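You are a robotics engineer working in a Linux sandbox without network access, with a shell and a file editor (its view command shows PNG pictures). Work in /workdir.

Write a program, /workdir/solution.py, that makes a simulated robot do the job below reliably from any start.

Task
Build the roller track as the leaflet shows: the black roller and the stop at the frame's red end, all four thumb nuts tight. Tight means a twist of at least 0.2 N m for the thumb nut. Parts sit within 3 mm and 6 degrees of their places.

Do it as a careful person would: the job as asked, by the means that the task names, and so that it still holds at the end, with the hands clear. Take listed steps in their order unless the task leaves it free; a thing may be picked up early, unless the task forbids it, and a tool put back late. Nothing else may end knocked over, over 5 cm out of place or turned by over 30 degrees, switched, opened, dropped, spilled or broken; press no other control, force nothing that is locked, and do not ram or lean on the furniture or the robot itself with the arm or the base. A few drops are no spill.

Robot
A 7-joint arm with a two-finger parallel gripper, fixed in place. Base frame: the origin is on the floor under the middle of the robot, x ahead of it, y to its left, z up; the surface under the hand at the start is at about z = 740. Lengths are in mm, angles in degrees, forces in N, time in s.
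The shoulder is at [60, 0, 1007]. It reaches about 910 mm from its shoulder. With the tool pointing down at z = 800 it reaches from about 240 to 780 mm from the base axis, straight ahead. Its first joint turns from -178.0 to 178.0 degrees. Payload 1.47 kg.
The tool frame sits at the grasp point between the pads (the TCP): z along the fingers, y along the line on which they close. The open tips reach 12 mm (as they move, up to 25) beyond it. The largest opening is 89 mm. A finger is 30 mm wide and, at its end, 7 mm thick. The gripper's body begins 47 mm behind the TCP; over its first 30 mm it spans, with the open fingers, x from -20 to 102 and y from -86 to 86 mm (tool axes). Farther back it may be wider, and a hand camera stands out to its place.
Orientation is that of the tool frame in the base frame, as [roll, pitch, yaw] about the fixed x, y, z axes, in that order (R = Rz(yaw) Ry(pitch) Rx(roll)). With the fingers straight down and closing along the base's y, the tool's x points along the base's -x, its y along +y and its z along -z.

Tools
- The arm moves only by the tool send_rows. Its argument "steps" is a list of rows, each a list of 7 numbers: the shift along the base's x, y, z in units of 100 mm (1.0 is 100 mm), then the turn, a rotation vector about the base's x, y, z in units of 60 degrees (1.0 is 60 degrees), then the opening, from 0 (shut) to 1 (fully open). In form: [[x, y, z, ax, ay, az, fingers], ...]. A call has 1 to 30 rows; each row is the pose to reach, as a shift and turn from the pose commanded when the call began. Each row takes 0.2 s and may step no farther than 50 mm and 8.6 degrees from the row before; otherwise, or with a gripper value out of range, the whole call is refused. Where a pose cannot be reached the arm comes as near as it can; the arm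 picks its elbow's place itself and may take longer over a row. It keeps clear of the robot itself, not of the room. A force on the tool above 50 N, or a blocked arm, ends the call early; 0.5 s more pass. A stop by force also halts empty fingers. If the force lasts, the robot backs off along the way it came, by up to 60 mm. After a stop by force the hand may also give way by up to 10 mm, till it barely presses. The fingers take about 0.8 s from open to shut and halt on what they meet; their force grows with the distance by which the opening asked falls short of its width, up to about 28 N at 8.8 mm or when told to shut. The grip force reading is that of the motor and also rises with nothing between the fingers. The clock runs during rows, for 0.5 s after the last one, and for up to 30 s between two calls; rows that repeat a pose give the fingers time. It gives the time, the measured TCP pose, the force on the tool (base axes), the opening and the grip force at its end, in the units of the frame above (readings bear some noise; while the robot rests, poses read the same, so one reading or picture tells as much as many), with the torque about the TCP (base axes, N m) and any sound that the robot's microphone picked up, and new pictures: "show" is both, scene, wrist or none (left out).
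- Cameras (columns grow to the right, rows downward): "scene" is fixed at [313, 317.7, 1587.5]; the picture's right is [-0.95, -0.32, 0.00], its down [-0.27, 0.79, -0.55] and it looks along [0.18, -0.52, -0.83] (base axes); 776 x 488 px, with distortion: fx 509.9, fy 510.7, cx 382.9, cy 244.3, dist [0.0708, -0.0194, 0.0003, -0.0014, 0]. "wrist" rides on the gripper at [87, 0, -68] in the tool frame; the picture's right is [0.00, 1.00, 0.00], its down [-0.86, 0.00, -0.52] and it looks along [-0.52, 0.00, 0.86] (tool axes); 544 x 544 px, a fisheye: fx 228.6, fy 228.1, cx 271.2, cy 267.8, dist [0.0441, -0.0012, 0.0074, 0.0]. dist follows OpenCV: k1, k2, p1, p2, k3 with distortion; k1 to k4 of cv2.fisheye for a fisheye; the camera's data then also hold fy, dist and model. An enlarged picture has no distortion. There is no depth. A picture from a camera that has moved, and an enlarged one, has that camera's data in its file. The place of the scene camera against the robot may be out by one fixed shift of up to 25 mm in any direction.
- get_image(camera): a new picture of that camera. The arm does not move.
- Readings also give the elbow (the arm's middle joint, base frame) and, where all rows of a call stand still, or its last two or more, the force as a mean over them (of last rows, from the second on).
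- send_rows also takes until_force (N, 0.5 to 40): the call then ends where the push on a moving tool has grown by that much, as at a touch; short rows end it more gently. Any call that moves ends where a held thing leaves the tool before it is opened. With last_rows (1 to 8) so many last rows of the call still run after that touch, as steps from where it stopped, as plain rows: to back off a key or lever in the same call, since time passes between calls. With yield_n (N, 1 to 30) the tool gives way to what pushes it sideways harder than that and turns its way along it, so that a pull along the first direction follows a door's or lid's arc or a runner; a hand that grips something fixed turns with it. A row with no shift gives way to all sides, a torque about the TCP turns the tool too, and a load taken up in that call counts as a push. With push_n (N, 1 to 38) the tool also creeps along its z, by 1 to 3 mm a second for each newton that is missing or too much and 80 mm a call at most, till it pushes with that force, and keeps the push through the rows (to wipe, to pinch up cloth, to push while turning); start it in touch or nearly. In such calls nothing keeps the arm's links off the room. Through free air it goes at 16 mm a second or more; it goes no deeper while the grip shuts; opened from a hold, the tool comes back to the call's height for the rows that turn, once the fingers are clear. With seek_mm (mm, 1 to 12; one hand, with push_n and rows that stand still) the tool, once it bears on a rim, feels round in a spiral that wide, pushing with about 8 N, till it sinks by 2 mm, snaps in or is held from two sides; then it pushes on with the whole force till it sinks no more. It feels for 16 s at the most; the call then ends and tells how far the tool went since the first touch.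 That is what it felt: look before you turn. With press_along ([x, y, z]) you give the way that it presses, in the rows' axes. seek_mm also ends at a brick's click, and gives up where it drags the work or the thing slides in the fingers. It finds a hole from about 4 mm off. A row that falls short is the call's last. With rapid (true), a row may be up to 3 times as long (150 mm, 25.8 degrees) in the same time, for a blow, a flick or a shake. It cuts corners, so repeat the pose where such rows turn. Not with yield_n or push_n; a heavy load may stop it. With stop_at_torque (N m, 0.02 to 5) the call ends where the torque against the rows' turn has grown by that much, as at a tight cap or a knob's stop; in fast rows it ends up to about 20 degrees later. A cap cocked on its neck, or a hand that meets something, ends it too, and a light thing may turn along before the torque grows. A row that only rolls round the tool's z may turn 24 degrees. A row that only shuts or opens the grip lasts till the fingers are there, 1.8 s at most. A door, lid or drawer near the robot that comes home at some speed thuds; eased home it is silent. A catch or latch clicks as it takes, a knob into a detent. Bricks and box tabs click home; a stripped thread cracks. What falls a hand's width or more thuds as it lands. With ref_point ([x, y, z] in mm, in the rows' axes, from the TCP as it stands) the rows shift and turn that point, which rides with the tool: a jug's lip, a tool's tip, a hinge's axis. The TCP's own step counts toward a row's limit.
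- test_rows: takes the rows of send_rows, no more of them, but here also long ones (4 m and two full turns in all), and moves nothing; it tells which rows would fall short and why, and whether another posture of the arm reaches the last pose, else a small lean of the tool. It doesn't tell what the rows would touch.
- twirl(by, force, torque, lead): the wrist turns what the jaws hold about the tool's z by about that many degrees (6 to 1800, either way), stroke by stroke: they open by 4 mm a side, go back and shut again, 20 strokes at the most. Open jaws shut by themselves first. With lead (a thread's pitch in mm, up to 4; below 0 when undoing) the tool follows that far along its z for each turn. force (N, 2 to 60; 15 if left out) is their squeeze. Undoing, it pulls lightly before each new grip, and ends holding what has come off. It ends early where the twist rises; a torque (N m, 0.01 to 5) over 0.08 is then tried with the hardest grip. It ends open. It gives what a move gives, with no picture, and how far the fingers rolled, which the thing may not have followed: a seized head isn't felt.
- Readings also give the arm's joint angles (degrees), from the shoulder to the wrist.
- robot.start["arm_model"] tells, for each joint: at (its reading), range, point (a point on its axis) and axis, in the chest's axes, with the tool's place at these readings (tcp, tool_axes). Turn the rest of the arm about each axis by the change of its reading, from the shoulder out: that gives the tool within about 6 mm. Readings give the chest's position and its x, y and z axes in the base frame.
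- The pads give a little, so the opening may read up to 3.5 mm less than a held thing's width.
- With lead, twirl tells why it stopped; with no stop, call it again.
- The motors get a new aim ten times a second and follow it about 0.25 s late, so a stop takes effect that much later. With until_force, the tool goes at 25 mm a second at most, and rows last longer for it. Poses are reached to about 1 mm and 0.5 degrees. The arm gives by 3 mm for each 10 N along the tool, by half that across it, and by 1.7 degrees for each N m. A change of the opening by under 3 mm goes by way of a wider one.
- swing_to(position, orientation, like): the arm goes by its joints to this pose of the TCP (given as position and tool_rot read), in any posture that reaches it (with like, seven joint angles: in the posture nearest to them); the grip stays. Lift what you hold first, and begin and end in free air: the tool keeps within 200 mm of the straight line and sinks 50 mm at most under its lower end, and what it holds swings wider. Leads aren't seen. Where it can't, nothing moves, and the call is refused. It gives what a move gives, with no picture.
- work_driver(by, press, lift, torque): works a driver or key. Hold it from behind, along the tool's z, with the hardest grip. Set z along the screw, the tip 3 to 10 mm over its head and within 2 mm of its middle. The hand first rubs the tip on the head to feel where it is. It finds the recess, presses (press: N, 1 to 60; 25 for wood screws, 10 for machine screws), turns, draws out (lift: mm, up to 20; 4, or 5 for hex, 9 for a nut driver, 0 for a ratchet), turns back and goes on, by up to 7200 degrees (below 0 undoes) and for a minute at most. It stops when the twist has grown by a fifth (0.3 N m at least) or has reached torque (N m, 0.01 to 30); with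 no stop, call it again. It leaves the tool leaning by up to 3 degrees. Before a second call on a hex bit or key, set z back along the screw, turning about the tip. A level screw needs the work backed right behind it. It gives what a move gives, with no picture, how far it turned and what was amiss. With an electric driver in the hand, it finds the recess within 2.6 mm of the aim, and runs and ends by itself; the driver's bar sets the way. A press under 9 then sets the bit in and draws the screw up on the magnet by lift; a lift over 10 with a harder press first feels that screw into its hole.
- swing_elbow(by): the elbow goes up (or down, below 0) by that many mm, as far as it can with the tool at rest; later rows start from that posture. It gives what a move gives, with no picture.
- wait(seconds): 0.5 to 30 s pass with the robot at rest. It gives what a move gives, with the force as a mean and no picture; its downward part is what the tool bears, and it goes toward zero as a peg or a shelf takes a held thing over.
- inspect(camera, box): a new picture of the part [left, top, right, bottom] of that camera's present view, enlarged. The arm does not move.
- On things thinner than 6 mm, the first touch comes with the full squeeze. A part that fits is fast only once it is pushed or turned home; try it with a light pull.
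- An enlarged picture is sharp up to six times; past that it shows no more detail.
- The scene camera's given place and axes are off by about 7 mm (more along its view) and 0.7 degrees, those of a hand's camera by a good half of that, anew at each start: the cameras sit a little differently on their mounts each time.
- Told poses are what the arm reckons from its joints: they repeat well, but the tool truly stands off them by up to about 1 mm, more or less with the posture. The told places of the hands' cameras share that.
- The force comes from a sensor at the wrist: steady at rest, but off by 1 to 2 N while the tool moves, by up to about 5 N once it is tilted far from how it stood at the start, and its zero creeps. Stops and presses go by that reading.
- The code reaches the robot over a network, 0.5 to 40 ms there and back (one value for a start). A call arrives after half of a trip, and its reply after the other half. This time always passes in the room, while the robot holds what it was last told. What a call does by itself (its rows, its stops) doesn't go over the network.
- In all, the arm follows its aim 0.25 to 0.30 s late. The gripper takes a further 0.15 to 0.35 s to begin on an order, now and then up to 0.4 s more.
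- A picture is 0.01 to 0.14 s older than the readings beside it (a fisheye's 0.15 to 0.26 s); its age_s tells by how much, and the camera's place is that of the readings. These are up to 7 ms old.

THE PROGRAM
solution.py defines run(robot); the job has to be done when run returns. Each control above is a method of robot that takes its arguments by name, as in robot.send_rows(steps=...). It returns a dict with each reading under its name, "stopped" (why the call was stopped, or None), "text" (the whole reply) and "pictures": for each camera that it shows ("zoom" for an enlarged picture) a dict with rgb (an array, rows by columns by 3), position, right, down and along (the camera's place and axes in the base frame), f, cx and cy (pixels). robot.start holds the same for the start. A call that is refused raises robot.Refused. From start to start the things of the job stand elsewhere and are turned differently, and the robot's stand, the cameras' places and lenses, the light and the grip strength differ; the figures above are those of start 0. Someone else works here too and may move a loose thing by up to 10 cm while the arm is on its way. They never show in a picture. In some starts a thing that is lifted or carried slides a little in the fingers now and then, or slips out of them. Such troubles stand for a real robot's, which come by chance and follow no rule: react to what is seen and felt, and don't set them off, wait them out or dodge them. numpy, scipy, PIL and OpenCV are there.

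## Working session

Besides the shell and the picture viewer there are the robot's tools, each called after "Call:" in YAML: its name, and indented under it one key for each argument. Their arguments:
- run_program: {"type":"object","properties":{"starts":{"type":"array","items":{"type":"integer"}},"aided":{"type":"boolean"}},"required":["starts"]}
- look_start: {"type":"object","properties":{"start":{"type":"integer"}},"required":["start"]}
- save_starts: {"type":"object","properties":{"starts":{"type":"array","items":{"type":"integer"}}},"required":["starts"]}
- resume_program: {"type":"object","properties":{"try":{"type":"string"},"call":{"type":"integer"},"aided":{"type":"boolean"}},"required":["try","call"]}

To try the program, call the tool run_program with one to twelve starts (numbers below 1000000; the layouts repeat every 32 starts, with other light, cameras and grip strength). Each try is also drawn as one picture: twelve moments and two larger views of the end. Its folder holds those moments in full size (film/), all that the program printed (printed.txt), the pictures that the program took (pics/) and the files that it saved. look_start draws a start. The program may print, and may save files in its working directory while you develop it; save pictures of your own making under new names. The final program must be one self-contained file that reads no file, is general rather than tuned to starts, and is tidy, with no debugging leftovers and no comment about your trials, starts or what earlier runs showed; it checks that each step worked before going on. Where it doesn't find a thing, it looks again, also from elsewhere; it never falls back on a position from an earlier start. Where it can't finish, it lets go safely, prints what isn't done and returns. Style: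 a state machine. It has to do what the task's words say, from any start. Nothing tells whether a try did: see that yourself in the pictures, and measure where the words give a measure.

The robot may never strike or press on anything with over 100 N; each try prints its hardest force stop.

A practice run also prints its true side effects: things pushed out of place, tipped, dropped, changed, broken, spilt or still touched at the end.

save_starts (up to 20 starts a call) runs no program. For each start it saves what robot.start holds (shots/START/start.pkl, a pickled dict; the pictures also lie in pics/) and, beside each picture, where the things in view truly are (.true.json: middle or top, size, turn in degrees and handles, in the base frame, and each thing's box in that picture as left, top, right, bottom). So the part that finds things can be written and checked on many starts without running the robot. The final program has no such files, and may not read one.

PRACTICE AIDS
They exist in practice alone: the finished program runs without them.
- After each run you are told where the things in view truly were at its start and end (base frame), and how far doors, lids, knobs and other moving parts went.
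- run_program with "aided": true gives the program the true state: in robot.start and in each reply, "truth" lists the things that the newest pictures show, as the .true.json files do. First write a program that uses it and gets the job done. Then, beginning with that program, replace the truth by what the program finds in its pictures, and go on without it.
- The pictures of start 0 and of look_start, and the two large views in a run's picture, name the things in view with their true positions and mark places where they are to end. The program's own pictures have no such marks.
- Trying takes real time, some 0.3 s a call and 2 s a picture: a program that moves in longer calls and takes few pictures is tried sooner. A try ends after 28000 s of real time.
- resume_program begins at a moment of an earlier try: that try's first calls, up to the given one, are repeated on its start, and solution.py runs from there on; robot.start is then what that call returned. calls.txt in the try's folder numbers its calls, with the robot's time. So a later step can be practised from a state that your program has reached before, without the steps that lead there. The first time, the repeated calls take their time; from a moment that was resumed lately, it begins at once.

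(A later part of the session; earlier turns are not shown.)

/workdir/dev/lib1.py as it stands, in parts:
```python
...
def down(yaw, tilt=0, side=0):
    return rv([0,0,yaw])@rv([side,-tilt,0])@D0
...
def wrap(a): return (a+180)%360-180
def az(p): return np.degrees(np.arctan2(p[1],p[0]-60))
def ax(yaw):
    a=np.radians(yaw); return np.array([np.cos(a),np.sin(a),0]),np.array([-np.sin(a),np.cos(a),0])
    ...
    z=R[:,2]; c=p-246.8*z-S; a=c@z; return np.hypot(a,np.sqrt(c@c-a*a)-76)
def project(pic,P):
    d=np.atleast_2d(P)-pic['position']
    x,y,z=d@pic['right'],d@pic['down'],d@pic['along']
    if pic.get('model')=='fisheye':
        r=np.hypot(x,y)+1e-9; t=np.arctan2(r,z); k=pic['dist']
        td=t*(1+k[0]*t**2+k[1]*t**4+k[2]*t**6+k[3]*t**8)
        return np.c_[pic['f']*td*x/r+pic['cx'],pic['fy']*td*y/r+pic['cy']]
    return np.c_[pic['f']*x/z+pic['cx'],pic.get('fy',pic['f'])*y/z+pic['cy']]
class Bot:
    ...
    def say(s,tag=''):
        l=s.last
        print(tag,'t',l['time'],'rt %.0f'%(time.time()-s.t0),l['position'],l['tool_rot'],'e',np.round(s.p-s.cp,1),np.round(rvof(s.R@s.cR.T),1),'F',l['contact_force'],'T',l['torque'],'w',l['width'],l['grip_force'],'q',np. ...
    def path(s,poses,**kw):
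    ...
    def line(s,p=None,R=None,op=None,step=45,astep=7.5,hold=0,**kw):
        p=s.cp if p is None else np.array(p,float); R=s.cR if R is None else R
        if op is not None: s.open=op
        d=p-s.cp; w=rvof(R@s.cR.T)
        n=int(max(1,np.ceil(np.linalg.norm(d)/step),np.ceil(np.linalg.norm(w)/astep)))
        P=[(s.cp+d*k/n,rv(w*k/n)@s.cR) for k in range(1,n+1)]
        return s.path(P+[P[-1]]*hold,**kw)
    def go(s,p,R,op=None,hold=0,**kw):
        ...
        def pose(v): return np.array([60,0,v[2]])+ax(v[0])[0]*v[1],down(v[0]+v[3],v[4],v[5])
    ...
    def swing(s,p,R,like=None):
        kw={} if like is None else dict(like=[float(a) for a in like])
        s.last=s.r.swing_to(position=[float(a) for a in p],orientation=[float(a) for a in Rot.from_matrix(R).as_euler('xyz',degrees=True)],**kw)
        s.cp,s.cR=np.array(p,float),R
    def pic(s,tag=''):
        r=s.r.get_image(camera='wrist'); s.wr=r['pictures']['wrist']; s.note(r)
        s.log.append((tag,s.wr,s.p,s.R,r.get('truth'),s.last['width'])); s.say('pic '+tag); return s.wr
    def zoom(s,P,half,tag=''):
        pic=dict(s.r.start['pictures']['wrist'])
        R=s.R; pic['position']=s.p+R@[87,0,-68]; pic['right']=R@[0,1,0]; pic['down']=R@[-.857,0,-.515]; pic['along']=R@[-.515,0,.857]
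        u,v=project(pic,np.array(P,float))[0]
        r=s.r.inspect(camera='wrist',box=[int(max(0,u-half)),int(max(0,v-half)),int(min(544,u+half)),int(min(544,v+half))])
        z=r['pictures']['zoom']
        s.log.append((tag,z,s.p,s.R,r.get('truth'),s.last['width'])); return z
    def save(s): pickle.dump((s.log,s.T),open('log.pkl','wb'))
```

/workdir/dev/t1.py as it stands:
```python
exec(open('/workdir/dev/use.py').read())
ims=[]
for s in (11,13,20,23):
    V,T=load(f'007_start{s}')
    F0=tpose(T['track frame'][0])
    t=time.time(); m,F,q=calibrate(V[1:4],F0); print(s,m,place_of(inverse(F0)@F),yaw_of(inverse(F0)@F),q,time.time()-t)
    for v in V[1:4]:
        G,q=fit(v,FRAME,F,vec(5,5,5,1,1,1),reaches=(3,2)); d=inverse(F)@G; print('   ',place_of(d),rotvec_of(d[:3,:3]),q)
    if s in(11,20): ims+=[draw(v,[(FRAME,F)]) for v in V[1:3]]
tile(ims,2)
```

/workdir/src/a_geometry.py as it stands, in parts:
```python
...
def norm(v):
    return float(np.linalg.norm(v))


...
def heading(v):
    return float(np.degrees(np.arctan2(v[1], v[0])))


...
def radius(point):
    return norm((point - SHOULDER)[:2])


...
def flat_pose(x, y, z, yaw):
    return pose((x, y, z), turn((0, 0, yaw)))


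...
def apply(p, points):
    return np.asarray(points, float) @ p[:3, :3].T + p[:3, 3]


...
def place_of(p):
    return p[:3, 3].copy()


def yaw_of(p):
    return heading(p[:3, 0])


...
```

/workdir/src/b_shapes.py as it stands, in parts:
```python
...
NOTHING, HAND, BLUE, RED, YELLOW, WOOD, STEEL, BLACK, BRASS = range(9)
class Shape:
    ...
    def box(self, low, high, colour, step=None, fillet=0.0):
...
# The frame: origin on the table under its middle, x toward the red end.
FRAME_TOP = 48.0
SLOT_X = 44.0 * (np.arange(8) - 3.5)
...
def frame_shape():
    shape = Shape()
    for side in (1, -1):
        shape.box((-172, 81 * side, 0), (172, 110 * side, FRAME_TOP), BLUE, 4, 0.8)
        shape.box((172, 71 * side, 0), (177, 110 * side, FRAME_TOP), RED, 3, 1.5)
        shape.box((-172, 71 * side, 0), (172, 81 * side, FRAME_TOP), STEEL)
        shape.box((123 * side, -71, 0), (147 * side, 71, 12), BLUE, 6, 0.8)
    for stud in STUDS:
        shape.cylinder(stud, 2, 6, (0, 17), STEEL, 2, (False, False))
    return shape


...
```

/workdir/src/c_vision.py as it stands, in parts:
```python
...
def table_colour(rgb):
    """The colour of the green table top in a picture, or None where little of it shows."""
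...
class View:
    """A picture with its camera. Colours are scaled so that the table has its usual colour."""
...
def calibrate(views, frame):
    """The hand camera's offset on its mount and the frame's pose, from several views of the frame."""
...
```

View /workdir/v/a.png

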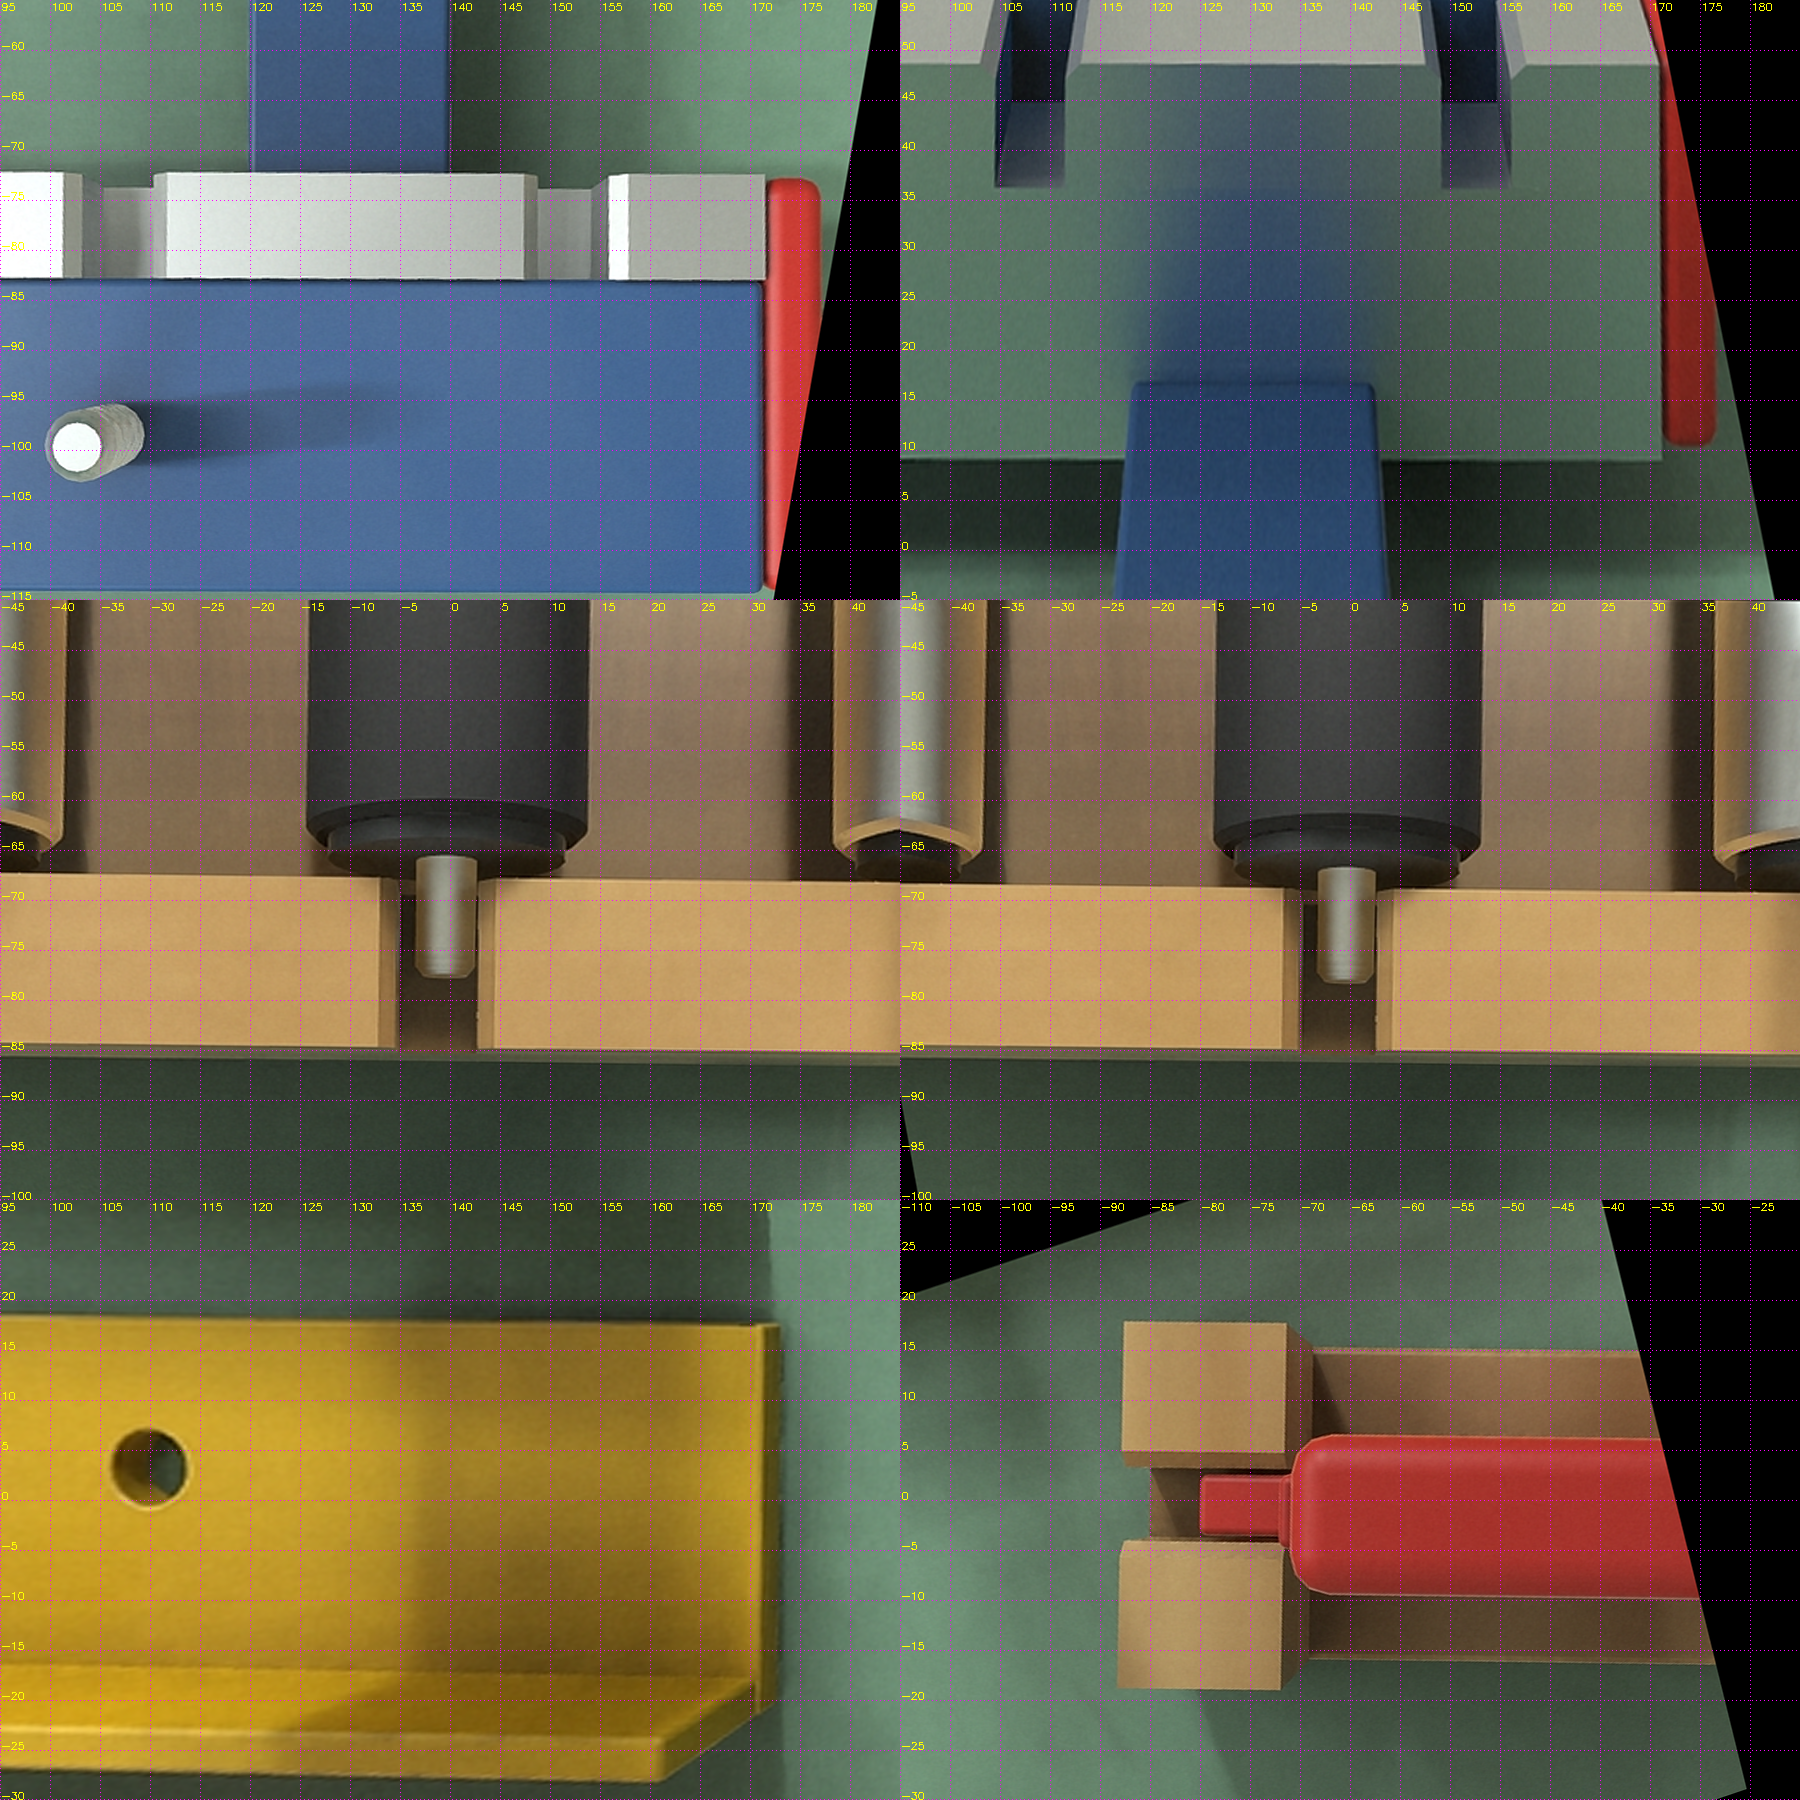

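```bash
cd /workdir; python3 - <<'EOF'
s=open('src/b_shapes.py').read()
s=s.replace("FRAME_TOP = 48.0","FRAME_TOP = 50.0")
s=s.replace("""        shape.box((-172, 81 * side, 0), (172, 110 * side, FRAME_TOP), BLUE, 4, 0.8)
        shape.box((172, 71 * side, 0), (177, 110 * side, FRAME_TOP), RED, 3, 1.5)
        shape.box((-172, 71 * side, 0), (172, 81 * side, FRAME_TOP), STEEL)
        shape.box((123 * side, -71, 0), (147 * side, 71, 12), BLUE, 6, 0.8)
""","""        shape.box((-172, 81 * side, 10), (172, 111 * side, FRAME_TOP), BLUE, 4, 0.8)
        shape.box((172, 71 * side, 10), (178, 111 * side, FRAME_TOP), RED, 3, 1.5)
        shape.box((-172, 71 * side, 10), (172, 81 * side, FRAME_TOP), STEEL)
        shape.box((119 * side, -71, 0), (143 * side, 71, 18), BLUE, 6, 0.8)
""").replace("(0, 17), STEEL","(0, 15), STEEL")
open('src/b_shapes.py','w').write(s)
EOF
python3 dev/t1.py
sed -e 's/^def wrap.*//' -e 's/^def project/def project0/' -e 's/u,v=project(/u,v=project0(/' -e "s/print(tag,'t'/print(file=LOG,*[tag,'t'/; s/l\['stopped'\] or '')/l['stopped'] or ''],flush=True)/" dev/lib1.py > dev/lib2.py; echo "LOG=open('log.txt','w')" >> dev/lib2.py
cat src/*.py dev/lib2.py > solution.py; cat >> solution.py <<'EOF'
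def run(robot):
    b=Bot(robot); b.say('start')
    def P(*a): print(*a,file=LOG,flush=True)
    f=b.T['track frame'][0]; c=np.array([*f['centre'][:2],0.]); a=az(c)
    ex,ey=ax(f['yaw']); out=ey if ey@(c-S)>0 else -ey; yo=heading(out)
    b.line([*b.p[:2],1110])
    b.swing(np.array([60,0,1130.])+ax(a)[0]*(np.hypot(c[0]-60,c[1])-90),down(a,25),[a,0,0,100,0,100,0]); b.line(hold=1); b.pic('survey')
    tc=table_colour(b.wr['rgb']); V=[]; m=np.zeros(6)
    def look(tag): 
        b.pic(tag); return View(b.wr,tc,m,pose(b.p,b.R),b.last['width'])
    for yaw,off,z,t in ((yo,out*10,920,0),(yo+80,ax(yo+80)[0]*60-out*30,900,0),(yo-80,ax(yo-80)[0]*60-out*30,900,0),(yo,out*20,900,30)):
        b.go(c+off+[0,0,z],down(yaw,t),hold=2); V.append(look('cal')); b.zoom(c+[0,0,790],140,'cal')
    m,F,q=calibrate(V,flat_pose(*(c-ex*3)[:2],740,f['yaw'])); P('cal',m,place_of(F),yaw_of(F),q)
    W=lambda x,y,z: apply(F,[x,y,z]); so=np.sign(out@ey); fy=yaw_of(F); yo=fy+90*so
    b.go(W(130,so*10,120),down(yo),hold=2); look('frame'); b.zoom(W(130,so*96,50),60,'frame'); b.zoom(W(130,-so*80,40),40,'frame')
    b.go(W(-130,so*10,120),down(yo),hold=2); look('frame'); b.zoom(W(-130,so*96,50),60,'frame'); b.zoom(W(-130,-so*80,40),40,'frame')
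    b.go(W(0,-so*96,100),down(yo),op=0,hold=3); b.line(W(0,-so*96,79)); b.line(W(0,-so*96,65),step=1,until_force=3); b.say('touch frame')
    b.line(W(0,-so*96,100)); b.line(W(0,0,100)); b.line(W(0,0,29)); b.line(W(0,0,15),step=1,until_force=3); b.say('touch table'); b.line(W(0,0,150),op=0.45)
    def scene(Pt,half=40):
        p=robot.start['pictures']['scene']; u,v=project0(p,Pt)[0]
        r=robot.inspect(camera='scene',box=[int(u-half*1.6),int(v-half),int(u+half*1.6),int(v+half)]); P([(t['name'],t['centre'],t['yaw'],t['tilt']) for t in r['truth'] if np.linalg.norm(np.subtract(t['centre'],Pt))<120])
    # rollers
    for k,ro in ((0,b.T['steel roller'][2]),(6,b.T['brake roller'][0])):
        rc=np.array([*ro['centre'][:2],0.]); y=min((ro['yaw']+90,ro['yaw']-90),key=lambda y:abs(wrap(y-az(rc))))
        b.go(rc+[0,0,900],down(y),op=0.45,hold=2); look('rack'); b.zoom(rc+[0,0,760],130,'rack')
        b.line(rc+[0,0,820],hold=2); look('rack'); b.zoom(rc+ax(y)[0]*70+[0,0,760],70,'rack')
        b.line(rc+[0,0,778]); b.line(op=0,hold=1); b.say('grip'); b.line(rc+[0,0,860],hold=2); look('held'); b.zoom(b.p+ax(y)[0]*70-[0,0,15],60,'held')
        x=SLOT_X[k]
        b.go(W(x,0,120),down(yo)); b.line(W(x,0,86),hold=2); look('hover'); b.zoom(b.p+out*70-[0,0,15],70,'hover')
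        b.line(W(x,0,48),step=2,until_force=5); b.say('inserted'); b.line(op=0.38,hold=3); b.say('open'); b.line(W(x,0,120),hold=2); look('placed'); scene(W(x,0,50))
    # stop
    st=b.T['end stop'][0]; sc=np.array([*st['centre'][:2],0.]); y=min((st['yaw']+90,st['yaw']-90),key=lambda y:abs(wrap(y-az(sc))))
    b.go(W(0,0,170),down(yo)); b.go(sc+[0,0,880]-ax(az(sc))[0]*70,down(az(sc),20),hold=2); look('stop'); b.zoom(sc+[0,0,775],120,'stop')
    b.go(sc+[0,0,860],down(y,15),hold=2); look('stop'); b.zoom(sc+[0,0,775]+ax(y)[0]*60,70,'stop')
    b.line(sc+[0,0,803]); b.line(op=0,hold=1); b.say('grip'); b.line(sc+[0,0,900]-ax(az(sc))[0]*0,hold=2); look('held'); b.zoom(b.p+ax(y)[0]*70-[0,0,15],80,'held')
    b.go(W(154,0,160),down(yo,15)); b.line(W(154,0,116),hold=2); look('hover'); b.zoom(b.p+out*70-[0,0,25],80,'hover')
    b.line(W(154,0,76),step=2,until_force=5); b.say('inserted'); b.line(op=0.25,hold=3); b.line(W(154,0,160),hold=2); look('placed'); scene(W(154,0,50))
    # rail
    g=min(b.T['guide rail'],key=lambda g:radius(vec(*g['centre']))); gc=np.array([*g['centre'][:2],0.]); y=g['yaw']; gx,gy=ax(y)
    b.go(gc+[0,0,900],down(y),op=0.25,hold=2); look('rail'); b.zoom(gc+[0,0,745]+gx*100,100,'rail')
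    b.go(gc+[0,0,850]+gx*100+gy*40,down(y+50),hold=2); look('rail'); b.zoom(gc+[0,0,745]+gx*130,80,'rail')
    b.go(gc+[0,0,820]+gx*150,down(y),hold=2); look('rail'); b.zoom(gc+[0,0,745]+gx*150,60,'rail')
    b.go(gc+[0,0,820]-gy*17,down(y),hold=2); look('rail')
    b.line(gc+[0,0,771]-gy*17); b.line(op=0,hold=1); b.say('grip'); b.line(b.cp+[0,0,120],hold=2); look('held')
    r=robot.wait(seconds=1); P(r['mean force'],r['torque'])
    # lip on the tool's +y side; near beam: lip must point outward
    yr=yo+90
    b.go(W(0,-so*75,160),down(yr)); b.line(W(0,-so*75,108),hold=2); look('hover'); b.zoom(b.p+ax(yr)[0]*110-[0,0,30],80,'hover')
    b.line(W(0,-so*75,75),step=2,until_force=5); b.say('inserted'); b.line(op=0.15,hold=3); b.line(W(0,-so*75,160),hold=2); look('placed'); scene(W(0,-so*75,50),60)
    # nut
    n=b.T['thumb nut'][0]; nc=np.array([*n['centre'][:2],0.])
    b.go(nc+[0,0,900],down(yo),op=0.5); b.line(nc+[0,0,830],hold=2); look('nut'); b.zoom(nc+[0,0,755],40,'nut')
    b.line(nc+[0,0,800]-out*70,hold=2); look('nut'); b.zoom(nc+[0,0,755],50,'nut')
    b.line(nc+[0,0,800]); b.line(nc+[0,0,777],hold=2); look('nut');  b.zoom(nc+[0,0,755],45,'nut'); b.line(op=0,hold=1); b.say('grip'); b.line(b.cp+[0,0,120],hold=2); look('held'); b.zoom(b.p-[0,0,20],45,'held'); scene(b.p,25)
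    sx=-110
    b.go(W(sx,-so*96,140),down(yo)); b.line(W(sx,-so*96,111),hold=2); look('hover'); b.zoom(b.p-[0,0,35],45,'hover')
    b.line(W(sx,-so*96,85),step=1,until_force=4); b.say('on stud'); scene(b.p,25)
    for i in range(3):
        b.last=robot.twirl(by=720,force=15,torque=0.3,lead=1.0); b.cp,b.cR=b.p,b.R; P(b.last['text']); P(b.last.keys()); scene(b.p,25)
    b.line(b.cp+[0,0,60],hold=2); look('done')
    b.save()
EOF
```

```text
11 [ 1.36 -0.5  -6.5  -0.3  -0.63 -0.37] [-3.97  0.14  0.  ] 0.05416420714062549 0.8113074204946996 0.4103398323059082
    [-0.27  0.86  1.34] [ 0.54  0.18 -0.08] 0.7182448036951501
    [-0.12 -0.1  -0.2 ] [-0.2   0.05 -0.06] 0.8417582417582418
    [-0.01 -0.03 -0.02] [ 0.26 -0.02  0.05] 0.8460076045627376
13 [-3.31  2.41 -9.34 -0.21 -0.53 -0.12] [-3.67  0.05  0.  ] 0.04863736737672677 0.8059914407988588 0.4079258441925049
    [-0.18  0.31  0.55] [ 0.21  0.15 -0.06] 0.7136150234741784
    [-0.2  -0.12 -0.25] [-0.18  0.11 -0.09] 0.8507795100222717
    [-0.01 -0.02 -0.06] [0.09 0.02 0.04] 0.8783269961977186
20 [ 1.74  0.5  -1.29  0.06 -0.06 -0.21] [-3.86  0.19  0.  ] 0.4040837238380768 0.8009915014164306 0.39960527420043945
    [-1.08  0.73  1.13] [ 0.47 -0.05  0.02] 0.6937354988399071
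    [ 0.05 -0.07  0.12] [-0.13 -0.05 -0.08] 0.8480176211453745
    [ 0.09 -0.09 -0.32] [ 0.25 -0.12  0.07] 0.8187022900763359
23 [-1.47  0.57 -3.83  0.43  0.02  0.01] [-3.89  1.1   0.  ] -0.29236675131345524 0.766737138830162 0.3845665454864502
    [-1.26 -0.78 -1.6 ] [-0.15 -0.03  0.02] 0.7213483146067415
    [0.14 0.01 0.23] [ 0.18 -0.23 -0.09] 0.8495575221238938
    [-0.03 -0.02  0.21] [0.02 0.14 0.07] 0.8019047619047619
```

Call:
run_program:
  starts: [7,15]
  aided: true

```text
start 7: the program ran to its end; ended at 311 s after 148 calls; force stops 0; side effects: none; picture: runs/008_start7/film.png
truly, at the start (base frame, mm): track frame middle [513.0, -172.0, 773.0], turned 78.0 degrees; steel roller middle [301.0, 202.0, 763.0], turned -14.0 degrees; steel roller middle [352.0, 189.0, 763.0], turned -14.0 degrees; steel roller middle [455.0, 165.0, 763.0], turned -14.0 degrees; steel roller middle [507.0, 152.0, 763.0], turned -14.0 degrees; steel roller middle [558.0, 140.0, 763.0], turned -14.0 degrees; steel roller middle [610.0, 127.0, 763.0], turned -14.0 degrees; brake roller middle [404.0, 177.0, 763.0], turned -14.0 degrees; end stop middle [490.0, -591.0, 774.0], turned -86.0 degrees; guide rail middle [434.0, -429.0, 750.0], turned 0.0 degrees; guide rail middle [477.0, -488.0, 750.0], turned -1.0 degrees; thumb nut middle [292.0, -49.0, 755.0], turned 43.0 degrees; thumb nut middle [289.0, -115.0, 755.0], turned 87.0 degrees; thumb nut middle [317.0, -166.0, 755.0], turned -31.0 degrees; thumb nut middle [329.0, -232.0, 755.0], turned -20.0 degrees; stop holder middle [490.0, -591.0, 753.0], turned -86.0 degrees
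truly, at the end (base frame, mm): track frame middle [513.0, -172.0, 773.0], turned 78.0 degrees; steel roller middle [301.0, 202.0, 763.0], turned -14.0 degrees; steel roller middle [352.0, 190.0, 763.0], turned -14.0 degrees; steel roller middle [479.0, -325.0, 781.0], turned -102.0 degrees; steel roller middle [507.0, 152.0, 763.0], turned -14.0 degrees; steel roller middle [558.0, 140.0, 763.0], turned -14.0 degrees; steel roller middle [610.0, 127.0, 763.0], turned -14.0 degrees; brake roller middle [535.0, -67.0, 781.0], turned -102.0 degrees; end stop middle [544.0, -24.0, 797.0], turned -102.0 degrees; guide rail middle [423.0, -157.0, 800.0], turned 78.0 degrees; guide rail middle [477.0, -488.0, 750.0], turned -1.0 degrees; thumb nut middle [396.0, -263.0, 809.0], turned 117.0 degrees; thumb nut middle [289.0, -115.0, 755.0], turned 87.0 degrees; thumb nut middle [317.0, -166.0, 755.0], turned -31.0 degrees; thumb nut middle [329.0, -232.0, 755.0], turned -20.0 degrees; stop holder middle [489.0, -591.0, 753.0], turned -86.0 degrees

start 15: the program ran to its end; ended at 148 s after 148 calls; force stops 0; side effects: none; picture: runs/008_start15/film.png
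truly, at the start (base frame, mm): track frame middle [572.0, 255.0, 773.0], turned -43.0 degrees; steel roller middle [184.0, 316.0, 763.0], turned 42.0 degrees; steel roller middle [223.0, 351.0, 763.0], turned 42.0 degrees; steel roller middle [302.0, 422.0, 763.0], turned 42.0 degrees; steel roller middle [341.0, 457.0, 763.0], turned 42.0 degrees; steel roller middle [381.0, 492.0, 763.0], turned 42.0 degrees; steel roller middle [420.0, 528.0, 763.0], turned 42.0 degrees; brake roller middle [263.0, 386.0, 763.0], turned 42.0 degrees; end stop middle [753.0, -128.0, 774.0], turned -54.0 degrees; guide rail middle [741.0, 71.0, 750.0], turned 45.0 degrees; guide rail middle [736.0, -22.0, 750.0], turned 45.0 degrees; thumb nut middle [347.0, 133.0, 755.0], turned 173.0 degrees; thumb nut middle [403.0, 173.0, 755.0], turned -97.0 degrees; thumb nut middle [433.0, 54.0, 755.0], turned 146.0 degrees; thumb nut middle [582.0, 26.0, 755.0], turned -16.0 degrees; roller rack middle [301.0, 421.0, 755.0], turned 42.0 degrees
truly, at the end (base frame, mm): track frame middle [572.0, 255.0, 773.0], turned -43.0 degrees; steel roller middle [183.0, 315.0, 763.0], turned 42.0 degrees; steel roller middle [223.0, 351.0, 763.0], turned 42.0 degrees; steel roller middle [457.0, 362.0, 781.0], turned -43.0 degrees; steel roller middle [341.0, 457.0, 763.0], turned 42.0 degrees; steel roller middle [381.0, 492.0, 763.0], turned 42.0 degrees; steel roller middle [420.0, 528.0, 763.0], turned 42.0 degrees; brake roller middle [650.0, 183.0, 781.0], turned -43.0 degrees; end stop middle [682.0, 153.0, 803.0], turned -43.0 degrees; guide rail middle [741.0, 71.0, 750.0], turned 45.0 degrees; guide rail middle [736.0, -22.0, 750.0], turned 45.0 degrees; thumb nut middle [347.0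, 133.0, 755.0], turned 173.0 degrees; thumb nut middle [403.0, 173.0, 755.0], turned -97.0 degrees; thumb nut middle [433.0, 54.0, 755.0], turned 146.0 degrees; thumb nut middle [582.0, 26.0, 755.0], turned -16.0 degrees; roller rack middle [301.0, 421.0, 755.0], turned 42.0 degrees
```

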